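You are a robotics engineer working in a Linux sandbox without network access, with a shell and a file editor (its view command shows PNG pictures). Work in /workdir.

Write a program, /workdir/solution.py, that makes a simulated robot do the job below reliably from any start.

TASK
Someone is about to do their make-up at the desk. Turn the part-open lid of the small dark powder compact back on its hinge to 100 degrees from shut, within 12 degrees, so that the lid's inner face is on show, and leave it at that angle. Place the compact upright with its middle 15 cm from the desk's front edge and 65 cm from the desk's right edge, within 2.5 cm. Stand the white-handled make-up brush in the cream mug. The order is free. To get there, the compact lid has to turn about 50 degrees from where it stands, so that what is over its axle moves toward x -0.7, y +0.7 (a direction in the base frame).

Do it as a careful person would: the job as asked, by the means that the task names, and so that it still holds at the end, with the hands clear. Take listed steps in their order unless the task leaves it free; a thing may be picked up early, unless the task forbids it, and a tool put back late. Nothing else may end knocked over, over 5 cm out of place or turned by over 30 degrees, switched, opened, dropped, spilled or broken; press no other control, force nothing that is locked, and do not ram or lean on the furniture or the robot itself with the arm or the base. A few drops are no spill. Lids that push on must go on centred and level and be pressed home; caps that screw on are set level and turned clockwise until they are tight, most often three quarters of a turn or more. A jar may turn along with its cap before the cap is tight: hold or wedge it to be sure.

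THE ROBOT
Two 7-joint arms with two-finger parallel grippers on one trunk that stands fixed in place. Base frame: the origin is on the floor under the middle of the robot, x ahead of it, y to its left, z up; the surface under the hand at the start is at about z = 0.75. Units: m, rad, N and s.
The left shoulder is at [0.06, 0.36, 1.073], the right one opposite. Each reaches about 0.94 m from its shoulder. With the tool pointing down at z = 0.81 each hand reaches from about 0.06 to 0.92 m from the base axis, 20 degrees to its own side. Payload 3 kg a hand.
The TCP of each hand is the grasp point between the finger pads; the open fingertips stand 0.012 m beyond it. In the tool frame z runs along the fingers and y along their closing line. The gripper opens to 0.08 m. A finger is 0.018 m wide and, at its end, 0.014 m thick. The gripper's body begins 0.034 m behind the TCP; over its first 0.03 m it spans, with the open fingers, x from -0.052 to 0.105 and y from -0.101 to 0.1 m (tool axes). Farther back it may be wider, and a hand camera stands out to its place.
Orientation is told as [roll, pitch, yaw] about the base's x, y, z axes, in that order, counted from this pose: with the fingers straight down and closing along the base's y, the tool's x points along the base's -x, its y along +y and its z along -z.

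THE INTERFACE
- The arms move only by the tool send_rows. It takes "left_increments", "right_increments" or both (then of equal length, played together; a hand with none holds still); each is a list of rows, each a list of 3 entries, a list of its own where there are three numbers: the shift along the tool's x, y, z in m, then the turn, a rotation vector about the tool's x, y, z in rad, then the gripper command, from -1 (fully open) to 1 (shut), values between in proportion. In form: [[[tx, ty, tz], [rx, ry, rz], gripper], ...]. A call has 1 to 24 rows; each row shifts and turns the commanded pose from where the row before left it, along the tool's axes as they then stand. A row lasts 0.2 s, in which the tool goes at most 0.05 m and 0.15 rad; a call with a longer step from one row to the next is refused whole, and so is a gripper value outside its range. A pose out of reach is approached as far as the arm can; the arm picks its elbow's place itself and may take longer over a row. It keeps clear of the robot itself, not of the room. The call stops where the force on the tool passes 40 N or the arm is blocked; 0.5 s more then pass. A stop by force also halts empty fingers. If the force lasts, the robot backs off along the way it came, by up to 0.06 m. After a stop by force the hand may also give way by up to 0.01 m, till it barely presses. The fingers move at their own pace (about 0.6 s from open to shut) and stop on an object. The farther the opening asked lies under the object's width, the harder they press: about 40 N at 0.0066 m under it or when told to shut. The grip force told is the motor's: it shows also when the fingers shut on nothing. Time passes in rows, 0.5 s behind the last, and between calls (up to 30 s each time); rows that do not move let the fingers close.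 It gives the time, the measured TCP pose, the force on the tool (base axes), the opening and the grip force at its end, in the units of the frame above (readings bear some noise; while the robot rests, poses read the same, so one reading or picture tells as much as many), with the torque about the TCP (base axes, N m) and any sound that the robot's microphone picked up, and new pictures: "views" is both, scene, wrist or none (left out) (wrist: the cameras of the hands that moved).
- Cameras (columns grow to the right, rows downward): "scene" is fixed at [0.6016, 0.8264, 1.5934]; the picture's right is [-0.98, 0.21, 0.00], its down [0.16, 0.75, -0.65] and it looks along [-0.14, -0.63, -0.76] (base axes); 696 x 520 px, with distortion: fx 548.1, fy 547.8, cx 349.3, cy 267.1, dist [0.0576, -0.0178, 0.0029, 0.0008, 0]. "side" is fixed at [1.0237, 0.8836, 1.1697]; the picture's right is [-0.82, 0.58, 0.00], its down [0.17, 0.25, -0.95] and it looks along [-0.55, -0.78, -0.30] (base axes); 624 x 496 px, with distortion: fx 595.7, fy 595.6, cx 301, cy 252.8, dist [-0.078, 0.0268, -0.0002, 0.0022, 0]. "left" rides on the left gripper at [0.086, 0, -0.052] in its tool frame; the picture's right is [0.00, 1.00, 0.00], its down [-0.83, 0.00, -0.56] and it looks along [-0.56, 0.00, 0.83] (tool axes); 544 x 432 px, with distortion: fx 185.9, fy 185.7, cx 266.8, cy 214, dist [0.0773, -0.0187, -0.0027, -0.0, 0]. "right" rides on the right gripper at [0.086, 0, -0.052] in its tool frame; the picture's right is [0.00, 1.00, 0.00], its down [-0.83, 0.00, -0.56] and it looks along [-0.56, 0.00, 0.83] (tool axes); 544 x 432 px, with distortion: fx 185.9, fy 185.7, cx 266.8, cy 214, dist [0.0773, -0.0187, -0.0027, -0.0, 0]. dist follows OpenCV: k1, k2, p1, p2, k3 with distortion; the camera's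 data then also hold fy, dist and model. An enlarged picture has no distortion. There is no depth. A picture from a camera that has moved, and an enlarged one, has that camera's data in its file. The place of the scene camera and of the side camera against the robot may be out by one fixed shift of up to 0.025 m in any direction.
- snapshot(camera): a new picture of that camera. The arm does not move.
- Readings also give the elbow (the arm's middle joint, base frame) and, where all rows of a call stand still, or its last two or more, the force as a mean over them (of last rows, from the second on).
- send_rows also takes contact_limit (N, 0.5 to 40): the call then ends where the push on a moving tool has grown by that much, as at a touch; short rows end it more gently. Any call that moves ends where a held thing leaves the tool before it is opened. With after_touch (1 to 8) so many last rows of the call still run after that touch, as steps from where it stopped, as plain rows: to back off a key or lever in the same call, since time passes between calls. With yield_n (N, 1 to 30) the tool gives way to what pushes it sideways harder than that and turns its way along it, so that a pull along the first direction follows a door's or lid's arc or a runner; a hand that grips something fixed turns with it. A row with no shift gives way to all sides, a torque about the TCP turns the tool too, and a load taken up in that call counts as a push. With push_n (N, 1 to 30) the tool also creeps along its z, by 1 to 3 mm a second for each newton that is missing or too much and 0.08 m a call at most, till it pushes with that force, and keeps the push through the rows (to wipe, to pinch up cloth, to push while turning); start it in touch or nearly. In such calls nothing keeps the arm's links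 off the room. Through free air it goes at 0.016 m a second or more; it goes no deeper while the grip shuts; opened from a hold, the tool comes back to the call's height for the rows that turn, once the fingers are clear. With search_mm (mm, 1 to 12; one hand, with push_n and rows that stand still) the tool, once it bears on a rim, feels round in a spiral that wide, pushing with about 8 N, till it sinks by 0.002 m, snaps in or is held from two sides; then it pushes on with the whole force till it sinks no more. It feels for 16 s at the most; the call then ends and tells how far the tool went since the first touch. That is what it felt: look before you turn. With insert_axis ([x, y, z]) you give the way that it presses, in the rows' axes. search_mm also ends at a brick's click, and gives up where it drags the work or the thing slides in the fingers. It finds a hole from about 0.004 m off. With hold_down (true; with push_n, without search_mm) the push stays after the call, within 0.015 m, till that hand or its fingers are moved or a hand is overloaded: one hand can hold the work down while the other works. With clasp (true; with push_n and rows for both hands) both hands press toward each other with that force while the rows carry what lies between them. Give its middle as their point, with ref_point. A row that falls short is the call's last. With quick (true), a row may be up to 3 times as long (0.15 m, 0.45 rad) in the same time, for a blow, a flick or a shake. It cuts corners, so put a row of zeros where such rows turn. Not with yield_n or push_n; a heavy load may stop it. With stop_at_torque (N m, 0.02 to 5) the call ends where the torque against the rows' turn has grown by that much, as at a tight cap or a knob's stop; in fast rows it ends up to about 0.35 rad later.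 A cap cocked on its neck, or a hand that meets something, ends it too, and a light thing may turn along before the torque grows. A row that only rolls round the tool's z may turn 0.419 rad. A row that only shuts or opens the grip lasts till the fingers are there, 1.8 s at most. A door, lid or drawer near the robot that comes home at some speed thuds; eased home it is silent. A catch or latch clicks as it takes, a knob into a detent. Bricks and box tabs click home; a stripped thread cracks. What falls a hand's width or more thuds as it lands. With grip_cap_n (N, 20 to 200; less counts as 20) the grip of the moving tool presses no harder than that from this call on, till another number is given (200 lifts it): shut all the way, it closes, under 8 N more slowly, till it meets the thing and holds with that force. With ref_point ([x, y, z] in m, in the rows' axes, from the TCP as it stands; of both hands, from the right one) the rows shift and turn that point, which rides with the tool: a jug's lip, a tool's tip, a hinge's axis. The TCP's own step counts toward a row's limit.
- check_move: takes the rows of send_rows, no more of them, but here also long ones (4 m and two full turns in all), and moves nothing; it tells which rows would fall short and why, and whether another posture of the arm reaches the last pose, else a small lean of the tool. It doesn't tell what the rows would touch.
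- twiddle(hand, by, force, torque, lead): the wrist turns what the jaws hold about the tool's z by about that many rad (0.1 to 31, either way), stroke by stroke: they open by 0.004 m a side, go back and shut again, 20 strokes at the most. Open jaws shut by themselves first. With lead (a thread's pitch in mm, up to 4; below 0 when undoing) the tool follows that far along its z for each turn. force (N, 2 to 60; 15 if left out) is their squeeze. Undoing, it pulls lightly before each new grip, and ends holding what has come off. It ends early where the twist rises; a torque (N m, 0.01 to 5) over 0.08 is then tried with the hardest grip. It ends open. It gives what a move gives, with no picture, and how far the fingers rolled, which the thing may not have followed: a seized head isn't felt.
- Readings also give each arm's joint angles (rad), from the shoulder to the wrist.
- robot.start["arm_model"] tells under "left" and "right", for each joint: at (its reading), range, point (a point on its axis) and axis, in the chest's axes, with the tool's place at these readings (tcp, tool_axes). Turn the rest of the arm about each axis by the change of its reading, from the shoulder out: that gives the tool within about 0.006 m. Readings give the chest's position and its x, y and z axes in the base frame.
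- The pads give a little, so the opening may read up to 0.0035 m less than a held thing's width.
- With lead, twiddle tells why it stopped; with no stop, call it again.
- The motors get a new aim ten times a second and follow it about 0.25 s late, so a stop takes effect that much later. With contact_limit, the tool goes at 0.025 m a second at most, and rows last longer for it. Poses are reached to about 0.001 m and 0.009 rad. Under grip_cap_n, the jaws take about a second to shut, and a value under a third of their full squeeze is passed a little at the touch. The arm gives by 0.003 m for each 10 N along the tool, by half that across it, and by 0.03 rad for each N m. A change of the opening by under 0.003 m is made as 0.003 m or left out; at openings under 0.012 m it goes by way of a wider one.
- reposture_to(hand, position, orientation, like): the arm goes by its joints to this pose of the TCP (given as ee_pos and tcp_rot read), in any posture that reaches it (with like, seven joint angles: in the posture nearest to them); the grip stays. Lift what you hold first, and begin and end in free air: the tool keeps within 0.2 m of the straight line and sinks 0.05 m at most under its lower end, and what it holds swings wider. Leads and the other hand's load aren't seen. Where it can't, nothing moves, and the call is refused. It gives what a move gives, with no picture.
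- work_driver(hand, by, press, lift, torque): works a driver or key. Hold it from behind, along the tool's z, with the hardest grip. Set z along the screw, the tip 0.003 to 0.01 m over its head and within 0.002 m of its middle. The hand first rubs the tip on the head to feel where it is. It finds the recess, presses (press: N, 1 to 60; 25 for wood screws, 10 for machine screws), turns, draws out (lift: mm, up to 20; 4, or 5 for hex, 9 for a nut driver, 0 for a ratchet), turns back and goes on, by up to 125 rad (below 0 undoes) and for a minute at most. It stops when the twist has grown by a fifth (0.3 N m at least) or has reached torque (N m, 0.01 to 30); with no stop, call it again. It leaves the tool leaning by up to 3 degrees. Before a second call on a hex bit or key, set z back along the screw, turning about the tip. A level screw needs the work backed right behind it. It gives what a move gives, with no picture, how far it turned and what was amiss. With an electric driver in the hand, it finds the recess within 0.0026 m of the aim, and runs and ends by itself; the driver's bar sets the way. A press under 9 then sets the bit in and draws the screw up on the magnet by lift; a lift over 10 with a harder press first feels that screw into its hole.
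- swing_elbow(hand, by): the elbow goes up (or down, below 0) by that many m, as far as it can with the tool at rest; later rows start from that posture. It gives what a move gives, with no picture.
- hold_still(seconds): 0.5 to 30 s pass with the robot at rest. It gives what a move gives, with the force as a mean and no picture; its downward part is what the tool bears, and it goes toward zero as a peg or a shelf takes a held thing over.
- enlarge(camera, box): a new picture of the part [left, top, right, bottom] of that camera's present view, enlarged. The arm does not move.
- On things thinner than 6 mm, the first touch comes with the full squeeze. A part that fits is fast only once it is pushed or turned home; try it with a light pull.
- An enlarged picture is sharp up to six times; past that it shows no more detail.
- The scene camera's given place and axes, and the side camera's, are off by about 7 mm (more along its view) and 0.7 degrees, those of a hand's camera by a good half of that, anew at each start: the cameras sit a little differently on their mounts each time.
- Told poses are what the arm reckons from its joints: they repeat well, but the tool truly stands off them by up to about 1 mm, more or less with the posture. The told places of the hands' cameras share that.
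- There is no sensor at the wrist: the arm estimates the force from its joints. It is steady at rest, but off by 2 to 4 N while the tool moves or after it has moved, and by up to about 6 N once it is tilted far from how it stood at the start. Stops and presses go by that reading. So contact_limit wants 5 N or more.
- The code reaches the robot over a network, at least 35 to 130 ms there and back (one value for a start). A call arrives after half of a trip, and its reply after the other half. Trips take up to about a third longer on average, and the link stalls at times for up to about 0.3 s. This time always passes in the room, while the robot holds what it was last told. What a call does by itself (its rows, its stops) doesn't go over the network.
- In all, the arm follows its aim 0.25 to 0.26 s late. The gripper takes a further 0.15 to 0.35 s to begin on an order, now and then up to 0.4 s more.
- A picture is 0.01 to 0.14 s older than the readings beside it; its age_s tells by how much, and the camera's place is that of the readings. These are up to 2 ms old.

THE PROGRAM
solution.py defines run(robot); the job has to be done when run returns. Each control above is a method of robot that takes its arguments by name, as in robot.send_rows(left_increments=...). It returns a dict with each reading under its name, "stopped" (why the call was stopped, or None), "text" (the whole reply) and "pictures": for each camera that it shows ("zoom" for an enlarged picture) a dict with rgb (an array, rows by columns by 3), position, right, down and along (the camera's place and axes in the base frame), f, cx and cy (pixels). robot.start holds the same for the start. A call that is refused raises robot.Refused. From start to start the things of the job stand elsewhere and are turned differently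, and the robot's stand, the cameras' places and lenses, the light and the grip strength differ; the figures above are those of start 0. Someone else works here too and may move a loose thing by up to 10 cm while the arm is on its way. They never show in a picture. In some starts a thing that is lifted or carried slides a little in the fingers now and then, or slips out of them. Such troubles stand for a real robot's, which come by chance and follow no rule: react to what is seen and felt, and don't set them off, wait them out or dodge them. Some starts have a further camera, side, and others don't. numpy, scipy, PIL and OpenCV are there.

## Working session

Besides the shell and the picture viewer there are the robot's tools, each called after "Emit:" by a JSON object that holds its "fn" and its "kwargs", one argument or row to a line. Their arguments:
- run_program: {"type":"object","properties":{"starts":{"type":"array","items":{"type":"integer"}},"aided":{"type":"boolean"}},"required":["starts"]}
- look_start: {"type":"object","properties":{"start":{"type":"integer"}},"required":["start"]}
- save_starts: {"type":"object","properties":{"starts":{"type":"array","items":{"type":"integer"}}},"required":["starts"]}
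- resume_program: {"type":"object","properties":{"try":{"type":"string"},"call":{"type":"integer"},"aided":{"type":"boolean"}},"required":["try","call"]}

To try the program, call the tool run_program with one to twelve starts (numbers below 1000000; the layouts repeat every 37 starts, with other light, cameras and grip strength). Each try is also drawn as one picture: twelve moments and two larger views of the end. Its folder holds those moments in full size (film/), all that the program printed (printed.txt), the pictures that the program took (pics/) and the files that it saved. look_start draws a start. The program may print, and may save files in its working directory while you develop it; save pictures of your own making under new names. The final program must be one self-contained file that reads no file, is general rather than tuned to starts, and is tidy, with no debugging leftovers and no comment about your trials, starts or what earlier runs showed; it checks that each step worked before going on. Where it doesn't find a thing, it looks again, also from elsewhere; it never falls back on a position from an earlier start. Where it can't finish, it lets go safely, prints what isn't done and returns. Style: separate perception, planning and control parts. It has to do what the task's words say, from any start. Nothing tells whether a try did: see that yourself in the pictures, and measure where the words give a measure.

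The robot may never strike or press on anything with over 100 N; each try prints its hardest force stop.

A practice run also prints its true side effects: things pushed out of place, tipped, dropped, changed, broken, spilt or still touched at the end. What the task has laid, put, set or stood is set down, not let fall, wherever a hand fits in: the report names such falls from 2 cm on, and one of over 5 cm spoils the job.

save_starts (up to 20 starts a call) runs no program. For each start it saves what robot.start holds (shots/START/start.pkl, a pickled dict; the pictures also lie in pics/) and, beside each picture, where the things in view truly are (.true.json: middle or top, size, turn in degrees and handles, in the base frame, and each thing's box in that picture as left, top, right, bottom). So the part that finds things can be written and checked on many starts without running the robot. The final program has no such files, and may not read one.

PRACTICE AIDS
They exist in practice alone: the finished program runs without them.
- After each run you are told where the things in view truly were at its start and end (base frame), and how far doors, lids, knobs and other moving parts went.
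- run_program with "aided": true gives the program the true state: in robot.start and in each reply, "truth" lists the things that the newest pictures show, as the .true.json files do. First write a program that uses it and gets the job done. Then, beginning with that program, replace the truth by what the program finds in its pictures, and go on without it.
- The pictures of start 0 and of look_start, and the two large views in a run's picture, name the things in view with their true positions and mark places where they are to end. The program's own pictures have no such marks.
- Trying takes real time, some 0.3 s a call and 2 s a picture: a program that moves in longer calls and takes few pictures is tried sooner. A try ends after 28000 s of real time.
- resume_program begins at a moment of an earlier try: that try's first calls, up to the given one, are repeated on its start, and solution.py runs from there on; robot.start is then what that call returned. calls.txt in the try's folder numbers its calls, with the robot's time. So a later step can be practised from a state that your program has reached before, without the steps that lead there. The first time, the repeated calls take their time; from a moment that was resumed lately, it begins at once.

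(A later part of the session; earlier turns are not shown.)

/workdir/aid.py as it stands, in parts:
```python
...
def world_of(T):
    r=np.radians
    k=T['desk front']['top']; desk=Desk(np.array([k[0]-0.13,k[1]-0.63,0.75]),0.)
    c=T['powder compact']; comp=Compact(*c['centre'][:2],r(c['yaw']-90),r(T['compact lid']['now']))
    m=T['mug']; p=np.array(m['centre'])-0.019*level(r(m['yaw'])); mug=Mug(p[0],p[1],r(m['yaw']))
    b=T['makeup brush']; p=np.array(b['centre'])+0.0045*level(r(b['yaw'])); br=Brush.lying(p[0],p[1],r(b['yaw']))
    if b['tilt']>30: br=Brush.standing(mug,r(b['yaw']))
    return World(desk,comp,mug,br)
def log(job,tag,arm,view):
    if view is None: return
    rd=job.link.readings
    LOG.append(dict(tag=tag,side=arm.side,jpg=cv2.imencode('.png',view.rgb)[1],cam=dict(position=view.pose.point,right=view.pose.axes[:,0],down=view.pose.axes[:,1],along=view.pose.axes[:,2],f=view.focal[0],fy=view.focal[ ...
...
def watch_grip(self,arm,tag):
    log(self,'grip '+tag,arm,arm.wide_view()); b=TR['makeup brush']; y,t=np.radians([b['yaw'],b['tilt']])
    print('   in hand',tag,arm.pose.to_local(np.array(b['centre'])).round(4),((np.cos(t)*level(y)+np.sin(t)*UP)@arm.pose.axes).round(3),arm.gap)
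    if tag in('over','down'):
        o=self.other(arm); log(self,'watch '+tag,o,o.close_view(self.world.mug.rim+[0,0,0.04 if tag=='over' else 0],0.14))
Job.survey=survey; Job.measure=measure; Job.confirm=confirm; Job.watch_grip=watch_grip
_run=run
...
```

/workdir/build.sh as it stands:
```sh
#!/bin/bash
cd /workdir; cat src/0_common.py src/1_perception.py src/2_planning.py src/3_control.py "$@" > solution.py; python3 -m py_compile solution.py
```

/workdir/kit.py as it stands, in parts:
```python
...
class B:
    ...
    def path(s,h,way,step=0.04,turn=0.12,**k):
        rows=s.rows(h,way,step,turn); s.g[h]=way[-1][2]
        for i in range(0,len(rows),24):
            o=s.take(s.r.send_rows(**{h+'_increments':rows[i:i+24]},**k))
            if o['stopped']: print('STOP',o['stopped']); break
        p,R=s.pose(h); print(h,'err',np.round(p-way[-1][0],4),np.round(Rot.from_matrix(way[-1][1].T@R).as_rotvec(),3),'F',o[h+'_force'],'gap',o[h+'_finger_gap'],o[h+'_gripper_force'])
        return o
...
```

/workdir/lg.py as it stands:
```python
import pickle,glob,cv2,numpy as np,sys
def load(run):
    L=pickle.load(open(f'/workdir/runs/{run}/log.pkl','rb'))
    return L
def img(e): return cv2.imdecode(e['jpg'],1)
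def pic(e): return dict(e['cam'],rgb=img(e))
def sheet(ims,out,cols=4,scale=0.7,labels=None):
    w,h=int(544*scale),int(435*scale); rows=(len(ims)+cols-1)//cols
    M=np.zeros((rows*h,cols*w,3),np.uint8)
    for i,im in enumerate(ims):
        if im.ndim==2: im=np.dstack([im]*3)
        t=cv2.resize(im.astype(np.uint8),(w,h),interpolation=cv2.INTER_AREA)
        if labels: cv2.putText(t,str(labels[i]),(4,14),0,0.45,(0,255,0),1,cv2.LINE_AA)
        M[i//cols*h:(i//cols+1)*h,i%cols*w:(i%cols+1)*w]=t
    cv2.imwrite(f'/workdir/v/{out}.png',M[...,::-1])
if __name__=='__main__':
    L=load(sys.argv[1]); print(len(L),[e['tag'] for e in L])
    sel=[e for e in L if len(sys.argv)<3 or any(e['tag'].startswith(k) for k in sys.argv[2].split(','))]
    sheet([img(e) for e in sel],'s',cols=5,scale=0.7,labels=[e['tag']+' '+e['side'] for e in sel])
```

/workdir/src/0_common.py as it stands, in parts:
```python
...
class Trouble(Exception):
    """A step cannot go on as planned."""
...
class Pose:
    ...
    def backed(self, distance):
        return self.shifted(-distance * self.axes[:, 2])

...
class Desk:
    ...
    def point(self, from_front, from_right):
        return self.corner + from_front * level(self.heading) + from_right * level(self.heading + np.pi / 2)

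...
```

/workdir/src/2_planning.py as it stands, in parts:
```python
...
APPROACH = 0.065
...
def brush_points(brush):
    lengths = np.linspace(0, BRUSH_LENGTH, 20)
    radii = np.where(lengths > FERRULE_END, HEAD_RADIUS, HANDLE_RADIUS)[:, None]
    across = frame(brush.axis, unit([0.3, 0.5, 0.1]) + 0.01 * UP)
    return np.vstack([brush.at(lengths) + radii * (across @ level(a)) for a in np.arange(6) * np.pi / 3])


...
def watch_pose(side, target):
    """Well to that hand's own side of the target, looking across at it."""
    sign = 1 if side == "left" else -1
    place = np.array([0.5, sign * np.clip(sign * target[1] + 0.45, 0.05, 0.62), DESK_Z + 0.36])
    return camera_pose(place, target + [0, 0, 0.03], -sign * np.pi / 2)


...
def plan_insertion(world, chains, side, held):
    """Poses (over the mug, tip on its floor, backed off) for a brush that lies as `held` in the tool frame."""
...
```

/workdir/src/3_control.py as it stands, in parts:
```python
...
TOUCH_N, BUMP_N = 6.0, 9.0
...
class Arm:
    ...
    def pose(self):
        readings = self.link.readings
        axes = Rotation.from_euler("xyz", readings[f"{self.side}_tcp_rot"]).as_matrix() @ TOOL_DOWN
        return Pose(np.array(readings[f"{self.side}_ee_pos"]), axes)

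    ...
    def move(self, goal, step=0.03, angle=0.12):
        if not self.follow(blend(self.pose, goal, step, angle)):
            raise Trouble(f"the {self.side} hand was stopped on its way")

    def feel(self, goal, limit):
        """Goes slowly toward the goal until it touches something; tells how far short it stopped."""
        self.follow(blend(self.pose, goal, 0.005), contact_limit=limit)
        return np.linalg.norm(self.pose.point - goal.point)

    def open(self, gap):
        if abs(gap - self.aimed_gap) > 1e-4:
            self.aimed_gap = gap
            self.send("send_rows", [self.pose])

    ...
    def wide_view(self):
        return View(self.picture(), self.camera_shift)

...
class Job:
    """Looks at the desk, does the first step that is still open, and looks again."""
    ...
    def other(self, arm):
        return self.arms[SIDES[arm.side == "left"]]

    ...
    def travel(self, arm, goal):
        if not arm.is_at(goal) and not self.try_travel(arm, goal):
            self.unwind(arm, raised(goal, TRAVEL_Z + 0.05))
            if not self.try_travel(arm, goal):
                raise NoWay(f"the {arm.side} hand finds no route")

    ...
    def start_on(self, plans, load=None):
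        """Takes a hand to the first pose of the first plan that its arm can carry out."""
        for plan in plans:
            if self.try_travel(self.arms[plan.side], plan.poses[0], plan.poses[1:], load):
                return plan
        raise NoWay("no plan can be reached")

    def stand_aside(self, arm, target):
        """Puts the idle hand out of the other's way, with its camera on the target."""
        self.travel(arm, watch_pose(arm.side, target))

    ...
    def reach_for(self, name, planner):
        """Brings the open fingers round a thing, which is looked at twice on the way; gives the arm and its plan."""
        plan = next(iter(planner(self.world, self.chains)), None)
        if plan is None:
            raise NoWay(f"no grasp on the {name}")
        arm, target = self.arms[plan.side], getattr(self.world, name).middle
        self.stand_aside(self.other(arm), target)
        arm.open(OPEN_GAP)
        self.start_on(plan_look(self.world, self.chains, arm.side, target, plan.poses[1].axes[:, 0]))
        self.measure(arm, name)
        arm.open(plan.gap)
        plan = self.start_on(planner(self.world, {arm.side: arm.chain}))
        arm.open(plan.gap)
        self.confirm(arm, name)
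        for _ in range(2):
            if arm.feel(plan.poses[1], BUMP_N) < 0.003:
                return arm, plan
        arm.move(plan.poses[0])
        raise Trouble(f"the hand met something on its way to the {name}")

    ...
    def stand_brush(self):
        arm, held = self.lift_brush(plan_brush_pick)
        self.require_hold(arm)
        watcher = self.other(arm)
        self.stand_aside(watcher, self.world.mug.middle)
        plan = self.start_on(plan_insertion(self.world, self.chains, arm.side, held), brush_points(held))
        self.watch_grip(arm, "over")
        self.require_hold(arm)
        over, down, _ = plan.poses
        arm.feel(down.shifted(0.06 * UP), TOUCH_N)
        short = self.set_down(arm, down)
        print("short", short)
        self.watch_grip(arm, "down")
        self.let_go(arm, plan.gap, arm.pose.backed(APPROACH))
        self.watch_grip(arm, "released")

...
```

View /workdir/v/s.png

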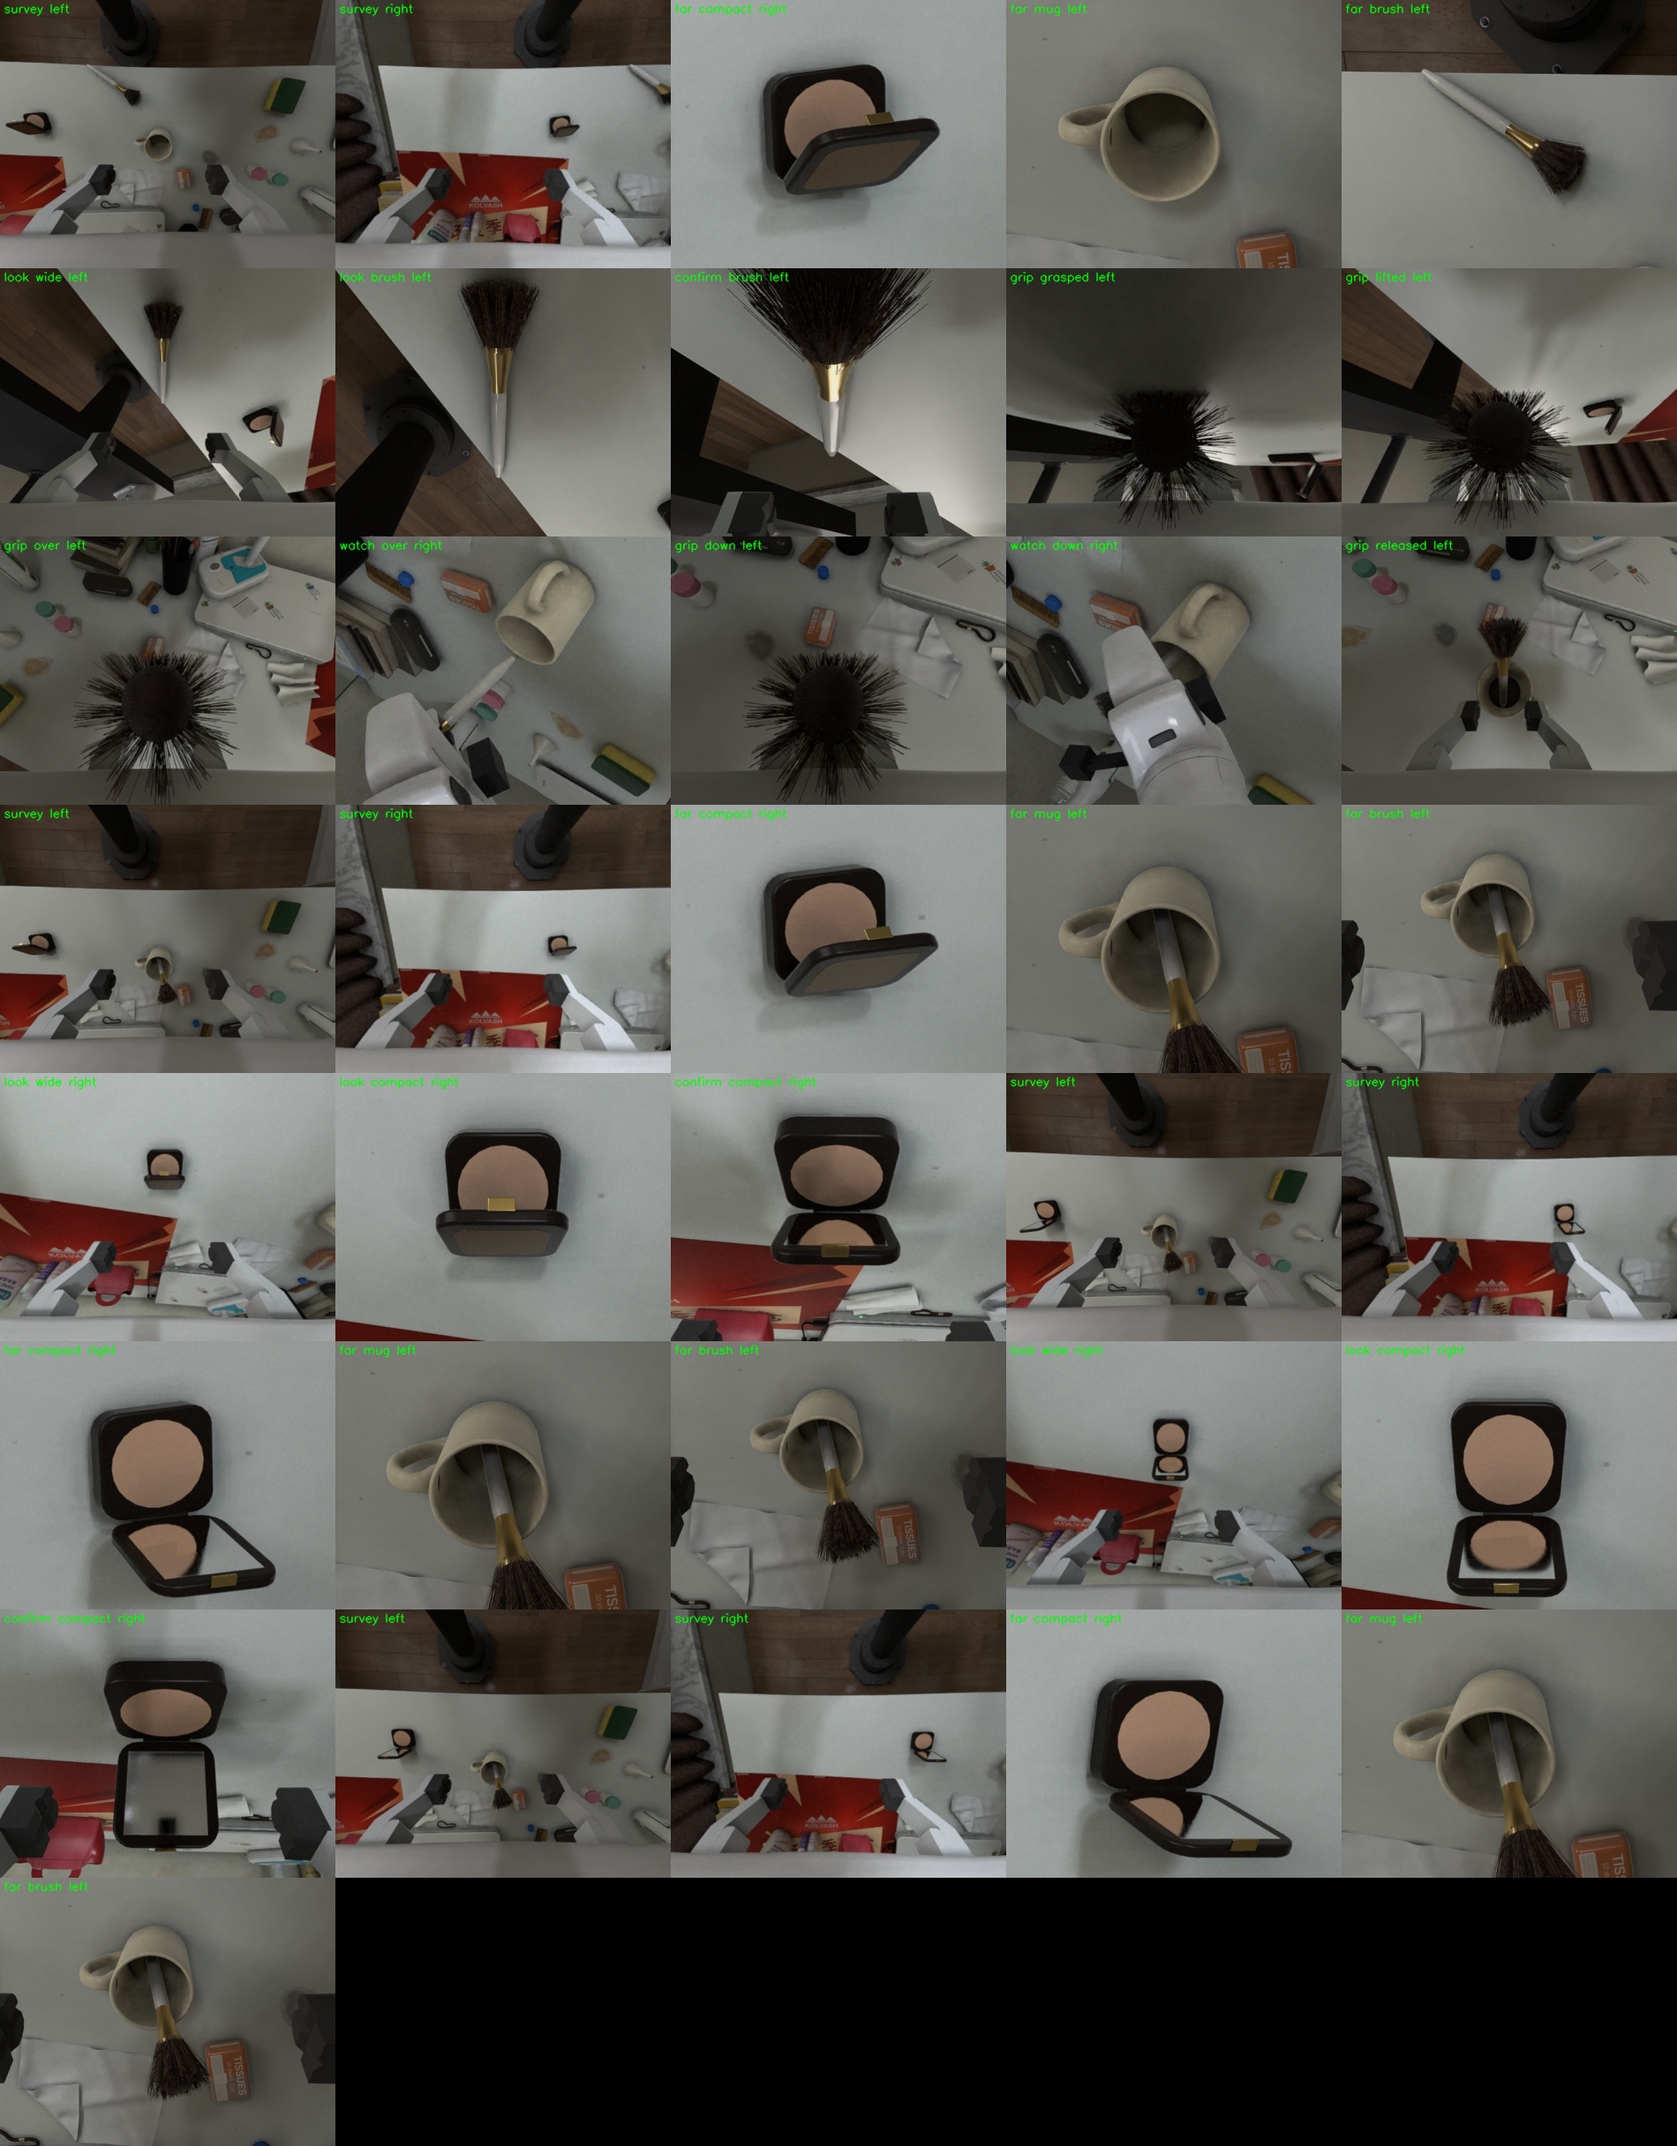

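```bash
cd /workdir && python3 - <<'EOF'
import re
p='src/3_control.py'; s=open(p).read()
s=s.replace('''        watcher = self.other(arm)
        self.stand_aside(watcher, self.world.mug.middle)
        plan = self.start_on(plan_insertion(self.world, self.chains, arm.side, held), brush_points(held))
''','''        watcher = self.other(arm)
        post = watch_pose(watcher.side, self.world.mug.middle)
        if abs(post.point[1]) > abs(watcher.pose.point[1]):
            self.travel(watcher, post)
        plan = self.start_on(plan_insertion(self.world, self.chains, arm.side, held), brush_points(held))
        self.travel(watcher, post)
''')
s=s.replace('''            if arm.feel(plan.poses[1], BUMP_N) < 0.003:
                return arm, plan''','''            if arm.feel(plan.poses[1], BUMP_N) < 0.003:
                self.last_look(arm, name)
                return arm, plan''')
open(p,'w').write(s)
p='aid.py'; s=open(p).read()
s=s.replace('''Job.survey=survey;''','''def last_look(self,arm,name):
    log(self,'last wide '+name,arm,arm.wide_view())
    old=getattr(self.world,name).middle; self.world=world_of(TR)
    if np.linalg.norm(old-getattr(self.world,name).middle)>0.006:
        arm.move(arm.pose.backed(APPROACH)); raise Trouble('moved before last look')
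Job.last_look=last_look
Job.survey=survey;''')
s=s.replace("""    if tag in('over','down'):""","""    if tag=='lifted': self.mug0=self.world.mug
    if tag in('over','down'):""")
s=s.replace("""0.04 if tag=='over' else 0],0.14))""","""0.04 if tag=='over' else 0],0.14)); log(self,'watchwide '+tag,o,o.wide_view())""")
open(p,'w').write(s)
EOF
./build.sh aid.py
```

```text
(no output)
```

Emit:
{"fn": "run_program", "kwargs": {
  "starts": [7,8,9,10,12,13],
  "aided": true
}}

```text
start 7: the program ran to its end; ended at 194 s after 140 calls; force stops 0; side effects: none; picture: runs/012_start7/film.png
truly, at the start (base frame, m): compact lid middle [0.715, -0.05, 0.791], turned to 49.9 degrees (shut 0.0, open 115.0); powder compact middle [0.727, -0.043, 0.757], turned 120.0 degrees; desk front top [0.62, -0.02, 0.75], turned -90.0 degrees; makeup brush middle [0.605, 0.236, 0.766], turned -101.0 degrees; mug middle [0.73, 0.357, 0.797], turned -26.0 degrees; bedside cabinet middle [1.148, -0.818, 0.25], turned -90.0 degrees
truly, at the end (base frame, m): compact lid middle [0.611, -0.026, 0.794], turned to 100.3 degrees (shut 0.0, open 115.0); powder compact middle [0.642, 0.0, 0.757], turned 129.0 degrees; desk front top [0.62, -0.02, 0.75], turned -90.0 degrees; makeup brush middle [0.725, 0.371, 0.834], turned 18.0 degrees; mug middle [0.73, 0.357, 0.797], turned -26.0 degrees; bedside cabinet middle [1.148, -0.818, 0.25], turned -90.0 degrees; pocket tissue pack middle [0.868, 0.402, 0.761], turned 10.0 degrees; tissue middle [0.908, 0.229, 0.754], its own corners [[0.86, 0.329, 0.75], [0.829, 0.143, 0.754], [0.888, 0.212, 0.761], [0.997, 0.304, 0.751]], 85% lying open
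truly, parts that move: compact lid turns from 0 (shut) to 115 (open) degrees: 49.9 at the start, 49.7 to 100.7 on the way, 100.3 at the end; right desk drawer slides from 0 (shut) to 350 (open) mm: 0 at the start, 0 to 0 on the way, 0 at the end; left desk drawer slides from 0 (shut) to 350 (open) mm: 0 at the start, 0 to 0 on the way, 0 at the end; laptop lid turns from 0 (shut) to 135 (open) degrees: -0 at the start, -0 to -0 on the way, -0 at the end
step stand_brush
   truth 25.8 makeup brush ((0.605, 0.236, 0.766), -101.0, 1, None)
   in hand grasped [-0.0262  0.0002  0.0095] [ 0.946  0.001 -0.325] 0.0191
   truth 28.1 makeup brush ((0.605, 0.237, 0.875), -101.0, 1, None)
   in hand lifted [-0.0263  0.0004  0.0102] [ 0.946  0.003 -0.325] 0.0191
   truth 41.7 makeup brush ((0.725, 0.369, 0.957), 26.0, 74, None)
   in hand over [-0.0233  0.0008  0.008 ] [ 0.953 -0.008 -0.303] 0.018
short -0.0018818567955291021
   truth 48.1 makeup brush ((0.725, 0.37, 0.845), 23.0, 74, None)
   in hand down [-0.023   0.0013  0.0077] [ 0.951 -0.008 -0.308] 0.018
   truth 52.3 makeup brush ((0.725, 0.371, 0.834), 18.0, 53, None)
   in hand released [-0.0319 -0.0002  0.0799] [0.998 0.041 0.051] 0.04
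step turn_lid
   truth 87.5 compact lid ((0.747, 0.008, 0.791), None, None, 49.9)
   truth 87.5 powder compact ((0.758, 0.017, 0.757), 130.0, 0, None)
turn_lid: moved before last look
step turn_lid
   truth 146.0 compact lid ((0.729, -0.008, 0.794), None, None, 100.3)
   truth 146.0 powder compact ((0.76, 0.018, 0.757), 130.0, 0, None)
step carry_compact
carry_compact: no grasp on the compact
step draw_compact
   truth 193.3 compact lid ((0.611, -0.026, 0.794), None, None, 100.3)
   truth 193.3 powder compact ((0.642, 0.0, 0.757), 129.0, 0, None)

start 8: the program ran to its end; ended at 133 s after 110 calls; force stops 0; side effects: none; picture: runs/012_start8/film.png
truly, at the start (base frame, m): compact lid middle [0.696, -0.125, 0.791], turned to 49.9 degrees (shut 0.0, open 115.0); powder compact middle [0.683, -0.119, 0.757], turned -115.0 degrees; desk front top [0.62, -0.07, 0.75], turned -90.0 degrees; makeup brush middle [0.701, 0.133, 0.766], turned -48.0 degrees; mug middle [0.524, 0.218, 0.797], turned -95.0 degrees; tissue middle [0.908, 0.179, 0.754], its own corners [[0.86, 0.279, 0.75], [0.829, 0.093, 0.754], [0.888, 0.162, 0.761], [0.997, 0.254, 0.751]], 85% lying open; pocket tissue pack middle [0.868, 0.352, 0.761], turned 10.0 degrees; left desk drawer middle [0.69, 0.296, 0.649], slid to 0.0 (shut 0.0, open 0.35)
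truly, at the end (base frame, m): compact lid middle [0.676, -0.067, 0.794], turned to 100.2 degrees (shut 0.0, open 115.0); powder compact middle [0.639, -0.05, 0.757], turned -115.0 degrees; desk front top [0.62, -0.07, 0.75], turned -90.0 degrees; makeup brush middle [0.536, 0.243, 0.834], turned 18.0 degrees; mug middle [0.524, 0.218, 0.797], turned -95.0 degrees; bedside cabinet middle [1.148, -0.868, 0.25], turned -90.0 degrees; pocket tissue pack middle [0.868, 0.352, 0.761], turned 10.0 degrees; left desk drawer middle [0.69, 0.296, 0.649], slid to 0.0 (shut 0.0, open 0.35); tissue middle [0.908, 0.179, 0.754], its own corners [[0.86, 0.279, 0.75], [0.829, 0.093, 0.754], [0.888, 0.162, 0.761], [0.997, 0.254, 0.751]], 85% lying open
truly, parts that move: compact lid turns from 0 (shut) to 115 (open) degrees: 49.9 at the start, 49.8 to 100.2 on the way, 100.2 at the end; left desk drawer slides from 0 (shut) to 350 (open) mm: 0 at the start, 0 to 0 on the way, 0 at the end; right desk drawer slides from 0 (shut) to 350 (open) mm: 0 at the start, 0 to 0 on the way, 0 at the end; laptop lid turns from 0 (shut) to 135 (open) degrees: -0 at the start, -0 to -0 on the way, -0 at the end; sprayer button slides from 0 (shut) to 4 (open) mm: -0 at the start, -0 to -0 on the way, -0 at the end
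step stand_brush
   truth 28.9 makeup brush ((0.701, 0.133, 0.766), -48.0, 2, None)
   in hand grasped [-0.0223 -0.0011  0.0169] [ 0.892 -0.    -0.452] 0.0184
   truth 31.2 makeup brush ((0.702, 0.132, 0.876), -49.0, 2, None)
   in hand lifted [-0.0215 -0.0003  0.0175] [ 0.89   0.006 -0.457] 0.0184
   truth 40.1 makeup brush ((0.537, 0.242, 0.953), 19.0, 74, None)
   in hand over [-0.0221 -0.0003  0.0179] [ 0.906  0.013 -0.423] 0.0184
   truth 40.1 makeup brush ((0.536, 0.242, 0.953), 19.0, 74, None)
   stopped: stopped in row 13 (left hand): the force on the tool changed by as much as was asked; the commanded pose now l
short 0.000347216731020783
   truth 46.6 makeup brush ((0.538, 0.242, 0.843), 18.0, 74, None)
   in hand down [-0.0226 -0.0004  0.0175] [ 0.909  0.017 -0.417] 0.0184
   truth 50.4 makeup brush ((0.536, 0.243, 0.834), 18.0, 55, None)
   in hand released [-0.0304 -0.0026  0.087 ] [ 0.994  0.039 -0.099] 0.0403
step turn_lid
   truth 97.5 compact lid ((0.72, -0.137, 0.794), None, None, 100.1)
   truth 97.5 powder compact ((0.683, -0.12, 0.757), -115.0, 0, None)
step carry_compact
   stopped: stopped in row 3 (right hand): the force on the tool changed by as much as was asked; the commanded pose now l
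   truth 132.8 compact lid ((0.676, -0.067, 0.794), None, None, 100.2)
   truth 132.8 powder compact ((0.639, -0.05, 0.757), -115.0, 0, None)

start 9: the program ran to its end; ended at 202 s after 139 calls; force stops 0; side effects: none; picture: runs/012_start9/film.png
truly, at the start (base frame, m): compact lid middle [0.641, -0.095, 0.791], turned to 49.9 degrees (shut 0.0, open 115.0); powder compact middle [0.655, -0.095, 0.757], turned 89.0 degrees; desk front top [0.57, -0.07, 0.75], turned -90.0 degrees; makeup brush middle [0.5, 0.075, 0.766], turned -123.0 degrees; mug middle [0.509, 0.245, 0.797], turned -172.0 degrees; bedside cabinet middle [1.098, -0.868, 0.25], turned -90.0 degrees; pocket tissue pack middle [0.818, 0.352, 0.761], turned 10.0 degrees
truly, at the end (base frame, m): compact lid middle [0.548, -0.054, 0.794], turned to 100.2 degrees (shut 0.0, open 115.0); powder compact middle [0.588, -0.05, 0.757], turned 96.0 degrees; desk front top [0.57, -0.07, 0.75], turned -90.0 degrees; makeup brush middle [0.539, 0.247, 0.834], turned -2.0 degrees; mug middle [0.509, 0.245, 0.797], turned -172.0 degrees; bedside cabinet middle [1.098, -0.868, 0.25], turned -90.0 degrees; pocket tissue pack middle [0.818, 0.352, 0.761], turned 10.0 degrees; right desk drawer middle [0.64, -0.353, 0.649], slid to 0.0 (shut 0.0, open 0.35); left desk drawer middle [0.64, 0.296, 0.649], slid to 0.0 (shut 0.0, open 0.35); tissue middle [0.858, 0.179, 0.754], its own corners [[0.81, 0.279, 0.75], [0.779, 0.093, 0.754], [0.838, 0.162, 0.761], [0.947, 0.254, 0.751]], 85% lying open
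truly, parts that move: compact lid turns from 0 (shut) to 115 (open) degrees: 49.9 at the start, 49.9 to 100.2 on the way, 100.2 at the end; right desk drawer slides from 0 (shut) to 350 (open) mm: 0 at the start, 0 to 0 on the way, 0 at the end; hand soap pump slides from 0 (shut) to 13 (open) mm: -0 at the start, -0 to -0 on the way, -0 at the end; left desk drawer slides from 0 (shut) to 350 (open) mm: 0 at the start, 0 to 0 on the way, 0 at the end; laptop lid turns from 0 (shut) to 135 (open) degrees: -0 at the start, -0 to -0 on the way, -0 at the end
step stand_brush
   truth 25.0 makeup brush ((0.5, 0.075, 0.766), -123.0, 1, None)
   in hand grasped [-0.0247 -0.0002  0.0126] [ 0.9    0.004 -0.435] 0.019
   truth 27.4 makeup brush ((0.5, 0.075, 0.876), -124.0, 1, None)
   in hand lifted [-0.0248  0.0005  0.0124] [ 0.896  0.012 -0.443] 0.019
   truth 38.5 makeup brush ((0.539, 0.249, 0.952), -2.0, 74, None)
   in hand over [-0.0257 -0.0005  0.0129] [ 0.907  0.012 -0.421] 0.019
short 0.000593211158304241
   truth 45.1 makeup brush ((0.54, 0.248, 0.843), -2.0, 74, None)
   truth 45.1 mug ((0.509, 0.246, 0.797), -172.0, 0, None)
   in hand down [-0.0259 -0.      0.0125] [ 0.908  0.011 -0.419] 0.019
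   truth 49.8 makeup brush ((0.539, 0.247, 0.834), -2.0, 53, None)
   truth 49.8 mug ((0.509, 0.245, 0.797), -172.0, 0, None)
   in hand released [-0.0329  0.0018  0.0823] [ 0.998  0.022 -0.066] 0.0398
step turn_lid
   truth 110.3 compact lid ((0.614, -0.095, 0.794), None, None, 99.9)
   truth 110.3 powder compact ((0.654, -0.095, 0.757), 89.0, 0, None)
step carry_compact
   stopped: stopped in row 7 (right hand): the held thing left the tool; the commanded pose is now the measured one
carry_compact: the compact did not get to its place
   truth 155.4 compact lid ((0.566, -0.06, 0.794), None, None, 100.2)
   truth 155.4 powder compact ((0.606, -0.056, 0.757), 95.0, 0, None)
step carry_compact
   stopped: stopped in row 3 (right hand): the force on the tool changed by as much as was asked; the commanded pose now l
   truth 201.6 compact lid ((0.548, -0.054, 0.794), None, None, 100.2)
   truth 201.6 powder compact ((0.588, -0.05, 0.757), 96.0, 0, None)

start 10: the program ran to its end; ended at 138 s after 110 calls; force stops 0; side effects: none; picture: runs/012_start10/film.png
truly, at the start (base frame, m): compact lid middle [0.683, -0.219, 0.791], turned to 49.9 degrees (shut 0.0, open 115.0); powder compact middle [0.682, -0.233, 0.757], turned -6.0 degrees; desk front top [0.57, -0.12, 0.75], turned -90.0 degrees; makeup brush middle [0.468, 0.073, 0.766], turned 83.0 degrees; mug middle [0.651, 0.336, 0.797], turned 7.0 degrees; bedside cabinet middle [1.098, -0.918, 0.25], turned -90.0 degrees; pocket tissue pack middle [0.818, 0.302, 0.761], turned 10.0 degrees
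truly, at the end (base frame, m): compact lid middle [0.594, -0.059, 0.794], turned to 101.1 degrees (shut 0.0, open 115.0); powder compact middle [0.59, -0.1, 0.757], turned -5.0 degrees; desk front top [0.57, -0.12, 0.75], turned -90.0 degrees; makeup brush middle [0.645, 0.338, 0.834], turned 24.0 degrees; mug middle [0.651, 0.336, 0.797], turned 7.0 degrees; bedside cabinet middle [1.098, -0.918, 0.25], turned -90.0 degrees; pocket tissue pack middle [0.818, 0.302, 0.761], turned 10.0 degrees; left desk drawer middle [0.64, 0.246, 0.649], slid to 0.0 (shut 0.0, open 0.35); right desk drawer middle [0.64, -0.403, 0.649], slid to 0.0 (shut 0.0, open 0.35); sponge middle [0.53, 0.59, 0.766]
truly, parts that move: compact lid turns from 0 (shut) to 115 (open) degrees: 49.9 at the start, 49.9 to 101.1 on the way, 101.1 at the end; left desk drawer slides from 0 (shut) to 350 (open) mm: 0 at the start, 0 to 0 on the way, 0 at the end; right desk drawer slides from 0 (shut) to 350 (open) mm: 0 at the start, 0 to 0 on the way, 0 at the end
step stand_brush
   truth 24.5 makeup brush ((0.468, 0.073, 0.766), 83.0, 1, None)
   in hand grasped [-0.0244  0.0001  0.0112] [ 0.9   -0.001 -0.436] 0.0186
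   truth 26.8 makeup brush ((0.468, 0.073, 0.877), 83.0, 1, None)
   in hand lifted [-0.0251  0.0002  0.0115] [ 0.9   -0.001 -0.436] 0.0186
   truth 35.0 makeup brush ((0.642, 0.338, 0.952), 24.0, 74, None)
   in hand over [-0.0249  0.0007  0.0111] [ 0.906  0.    -0.423] 0.0186
   stopped: stopped in row 13 (left hand): the force on the tool changed by as much as was asked; the commanded pose now l
short 0.0006347764947337575
   truth 41.5 makeup brush ((0.644, 0.337, 0.843), 22.0, 73, None)
   in hand down [-0.0255  0.0009  0.0113] [ 0.914  0.003 -0.405] 0.0186
   truth 45.6 makeup brush ((0.645, 0.338, 0.834), 24.0, 53, None)
   in hand released [-0.0316  0.0006  0.0825] [ 0.998 -0.015 -0.066] 0.0394
step turn_lid
   truth 98.3 compact lid ((0.686, -0.193, 0.794), None, None, 101.0)
   truth 98.3 powder compact ((0.682, -0.233, 0.757), -5.0, 0, None)
step carry_compact
   truth 138.0 compact lid ((0.594, -0.059, 0.794), None, None, 101.1)
   truth 138.0 powder compact ((0.59, -0.1, 0.757), -5.0, 0, None)

start 12: the program ran to its end; ended at 153 s after 115 calls; force stops 0; side effects: none; picture: runs/012_start12/film.png
truly, at the start (base frame, m): compact lid middle [0.748, -0.087, 0.791], turned to 49.9 degrees (shut 0.0, open 115.0); powder compact middle [0.762, -0.09, 0.757], turned 77.0 degrees; desk front top [0.67, -0.12, 0.75], turned -90.0 degrees; makeup brush middle [0.637, 0.041, 0.766], turned -174.0 degrees; mug middle [0.722, 0.193, 0.797], turned 72.0 degrees; bedside cabinet middle [1.198, -0.918, 0.25], turned -90.0 degrees
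truly, at the end (base frame, m): compact lid middle [0.65, -0.09, 0.794], turned to 100.8 degrees (shut 0.0, open 115.0); powder compact middle [0.69, -0.099, 0.757], turned 76.0 degrees; desk front top [0.67, -0.12, 0.75], turned -90.0 degrees; makeup brush middle [0.73, 0.173, 0.834], turned -1.0 degrees; mug middle [0.722, 0.193, 0.797], turned 72.0 degrees; bedside cabinet middle [1.198, -0.918, 0.25], turned -90.0 degrees; pocket tissue pack middle [0.918, 0.302, 0.761], turned 10.0 degrees; left desk drawer middle [0.74, 0.246, 0.649], slid to 0.0 (shut 0.0, open 0.35); right desk drawer middle [0.74, -0.403, 0.649], slid to 0.0 (shut 0.0, open 0.35); sponge middle [0.63, 0.59, 0.766]
truly, parts that move: compact lid turns from 0 (shut) to 115 (open) degrees: 49.9 at the start, 49.8 to 100.8 on the way, 100.8 at the end; right desk drawer slides from 0 (shut) to 350 (open) mm: 0 at the start, 0 to 0 on the way, 0 at the end; left desk drawer slides from 0 (shut) to 350 (open) mm: 0 at the start, 0 to 0 on the way, 0 at the end; laptop lid turns from 0 (shut) to 135 (open) degrees: -0 at the start, -0 to -0 on the way, -0 at the end
step stand_brush
   truth 22.4 makeup brush ((0.637, 0.041, 0.766), -173.0, 1, None)
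   in hand grasped [-0.0246  0.0005  0.0123] [ 0.9   -0.016 -0.436] 0.019
   truth 24.7 makeup brush ((0.637, 0.042, 0.876), -173.0, 1, None)
   in hand lifted [-0.0249  0.0001  0.0124] [ 0.9   -0.016 -0.436] 0.019
   truth 37.4 makeup brush ((0.729, 0.174, 0.954), 1.0, 74, None)
   in hand over [-0.0234  0.0012  0.012 ] [ 0.906 -0.007 -0.423] 0.0186
short -0.001305084102172338
   truth 43.5 makeup brush ((0.729, 0.173, 0.843), 3.0, 74, None)
   in hand down [-0.0235  0.0009  0.0119] [ 0.91  -0.008 -0.415] 0.0186
   truth 47.6 makeup brush ((0.73, 0.173, 0.834), -1.0, 53, None)
   in hand released [-0.0293  0.0012  0.083 ] [ 0.998  0.016 -0.061] 0.0396
step turn_lid
   truth 107.5 compact lid ((0.723, -0.081, 0.794), None, None, 100.0)
step carry_compact
carry_compact: no grasp on the compact
step draw_compact
   truth 152.6 compact lid ((0.65, -0.09, 0.794), None, None, 100.8)
   truth 152.6 powder compact ((0.69, -0.099, 0.757), 76.0, 0, None)

start 13: the program ran to its end; ended at 142 s after 113 calls; force stops 0; side effects: none; picture: runs/012_start13/film.png
truly, at the start (base frame, m): compact lid middle [0.715, -0.264, 0.791], turned to 49.9 degrees (shut 0.0, open 115.0); powder compact middle [0.702, -0.258, 0.757], turned -115.0 degrees; desk front top [0.62, -0.07, 0.75], turned -90.0 degrees; makeup brush middle [0.546, -0.021, 0.766], turned -74.0 degrees; mug middle [0.698, 0.334, 0.797], turned 34.0 degrees; bedside cabinet middle [1.148, -0.868, 0.25], turned -90.0 degrees; tissue middle [0.908, 0.18, 0.754], its own corners [[0.86, 0.279, 0.75], [0.829, 0.093, 0.754], [0.888, 0.162, 0.761], [0.997, 0.254, 0.751]], 85% lying open; pocket tissue pack middle [0.868, 0.352, 0.761], turned 10.0 degrees; left desk drawer middle [0.69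, 0.296, 0.649], slid to 0.0 (shut 0.0, open 0.35)
truly, at the end (base frame, m): compact lid middle [0.676, -0.067, 0.794], turned to 100.6 degrees (shut 0.0, open 115.0); powder compact middle [0.64, -0.05, 0.757], turned -115.0 degrees; desk front top [0.62, -0.07, 0.75], turned -90.0 degrees; makeup brush middle [0.695, 0.328, 0.834], turned 21.0 degrees; mug middle [0.698, 0.334, 0.797], turned 34.0 degrees; bedside cabinet middle [1.148, -0.868, 0.25], turned -90.0 degrees; pocket tissue pack middle [0.868, 0.352, 0.761], turned 10.0 degrees; left desk drawer middle [0.69, 0.296, 0.649], slid to 0.0 (shut 0.0, open 0.35); right desk drawer middle [0.69, -0.353, 0.649], slid to 0.0 (shut 0.0, open 0.35); tissue middle [0.908, 0.18, 0.754], its own corners [[0.86, 0.279, 0.75], [0.829, 0.093, 0.754], [0.888, 0.162, 0.761], [0.997, 0.254, 0.751]], 85% lying open
truly, parts that move: compact lid turns from 0 (shut) to 115 (open) degrees: 49.9 at the start, 49.8 to 100.7 on the way, 100.6 at the end; left desk drawer slides from 0 (shut) to 350 (open) mm: 0 at the start, 0 to 0 on the way, 0 at the end; right desk drawer slides from 0 (shut) to 350 (open) mm: 0 at the start, 0 to 0 on the way, 0 at the end; sprayer button slides from 0 (shut) to 4 (open) mm: -0 at the start, -0 to -0 on the way, -0 at the end
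step stand_brush
   in hand grasped [-0.0251  0.0004  0.0129] [ 0.907 -0.001 -0.421] 0.0188
   truth 32.2 makeup brush ((0.545, -0.019, 0.876), -74.0, 0, None)
   in hand lifted [-0.0256  0.0007  0.0127] [ 0.907  0.001 -0.421] 0.0188
   truth 42.4 makeup brush ((0.695, 0.328, 0.956), 26.0, 74, None)
   in hand over [-0.023   0.001   0.0121] [ 0.906 -0.004 -0.423] 0.0184
short -0.0014414402250075842
   truth 48.7 makeup brush ((0.694, 0.327, 0.843), 22.0, 74, None)
   in hand down [-0.0241  0.0007  0.0121] [ 0.909 -0.004 -0.416] 0.0184
   truth 53.1 makeup brush ((0.695, 0.328, 0.834), 21.0, 53, None)
   in hand released [-0.0296  0.0002  0.084 ] [ 0.998  0.008 -0.063] 0.0404
step turn_lid
   truth 103.5 compact lid ((0.738, -0.275, 0.794), None, None, 100.5)
step carry_compact
   stopped: stopped in row 3 (right hand): the force on the tool changed by as much as was asked; the commanded pose now l
   truth 141.6 compact lid ((0.676, -0.067, 0.794), None, None, 100.6)
   truth 141.6 powder compact ((0.64, -0.05, 0.757), -115.0, 0, None)
```

```bash
cd /workdir && cat > data.py <<'EOF'
import glob,os,pickle,numpy as np,cv2
from lg import *
RUNS=[os.path.basename(os.path.dirname(p)) for p in sorted(glob.glob('/workdir/runs/01[0-9]_*/log.pkl'))]
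def entries(*tags,runs=None):
    for r in runs or RUNS:
        for i,e in enumerate(load(r)):
            if any(e['tag'].startswith(t) for t in tags):
                e['run']=r; e['i']=i; yield e
EOF
python3 - <<'EOF'
from data import *
print(RUNS)
ims=[];lab=[];seen={}
for e in entries('far mug'):
    if seen.get(e['run']): continue
    seen[e['run']]=1
    im=img(e); f=cv2.GaussianBlur(im.astype(np.float32),(0,0),1.5)+2
    w=np.median(f.reshape(-1,3),0); n=np.log(f/w)
    yel=(n[...,0]+n[...,1])/2-n[...,2]
    ims+= [im, np.clip(128+yel*500,0,255)]; lab+=[e['run'],str(w.round())]
sheet(ims,'s',cols=8,scale=0.4,labels=lab)
EOF
```

```text
['010_start1', '010_start5', '011_start14', '011_start2', '011_start21', '011_start3', '011_start4', '011_start6', '012_start10', '012_start12', '012_start13', '012_start7', '012_start8', '012_start9']
```

View /workdir/v/s.png

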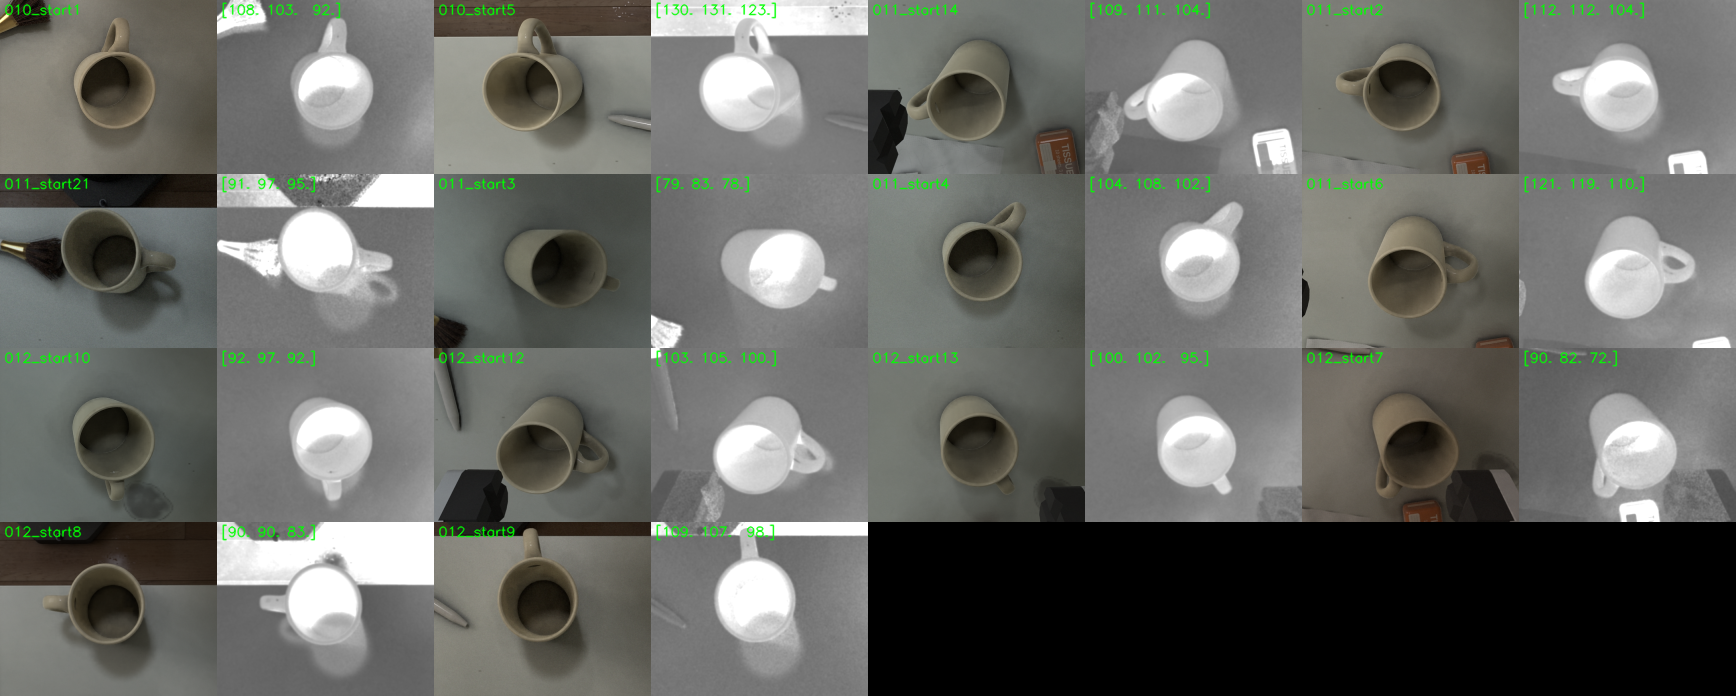

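```bash
cd /workdir && python3 - <<'EOF'
from data import *
ims=[];lab=[]
for e in entries('last wide'):
    ims.append(img(e)); lab.append(e['run']+e['tag'][9:])
sheet(ims[:20],'s',cols=5,scale=0.6,labels=lab)
ims=[]
import json
for s in range(12):
    for side in('left','right'):
        im=cv2.imread(f'shots/{s}/pics/000_{side}.png')[...,::-1]
        ims.append(np.hstack([im[250:340,125:215],im[250:340,320:410]]))
M=np.vstack([np.hstack(ims[i:i+4]) for i in range(0,24,4)])
cv2.imwrite('v/t.png',cv2.resize(M[...,::-1],None,fx=2,fy=2,interpolation=cv2.INTER_CUBIC))
EOF
```

```text
(no output)
```

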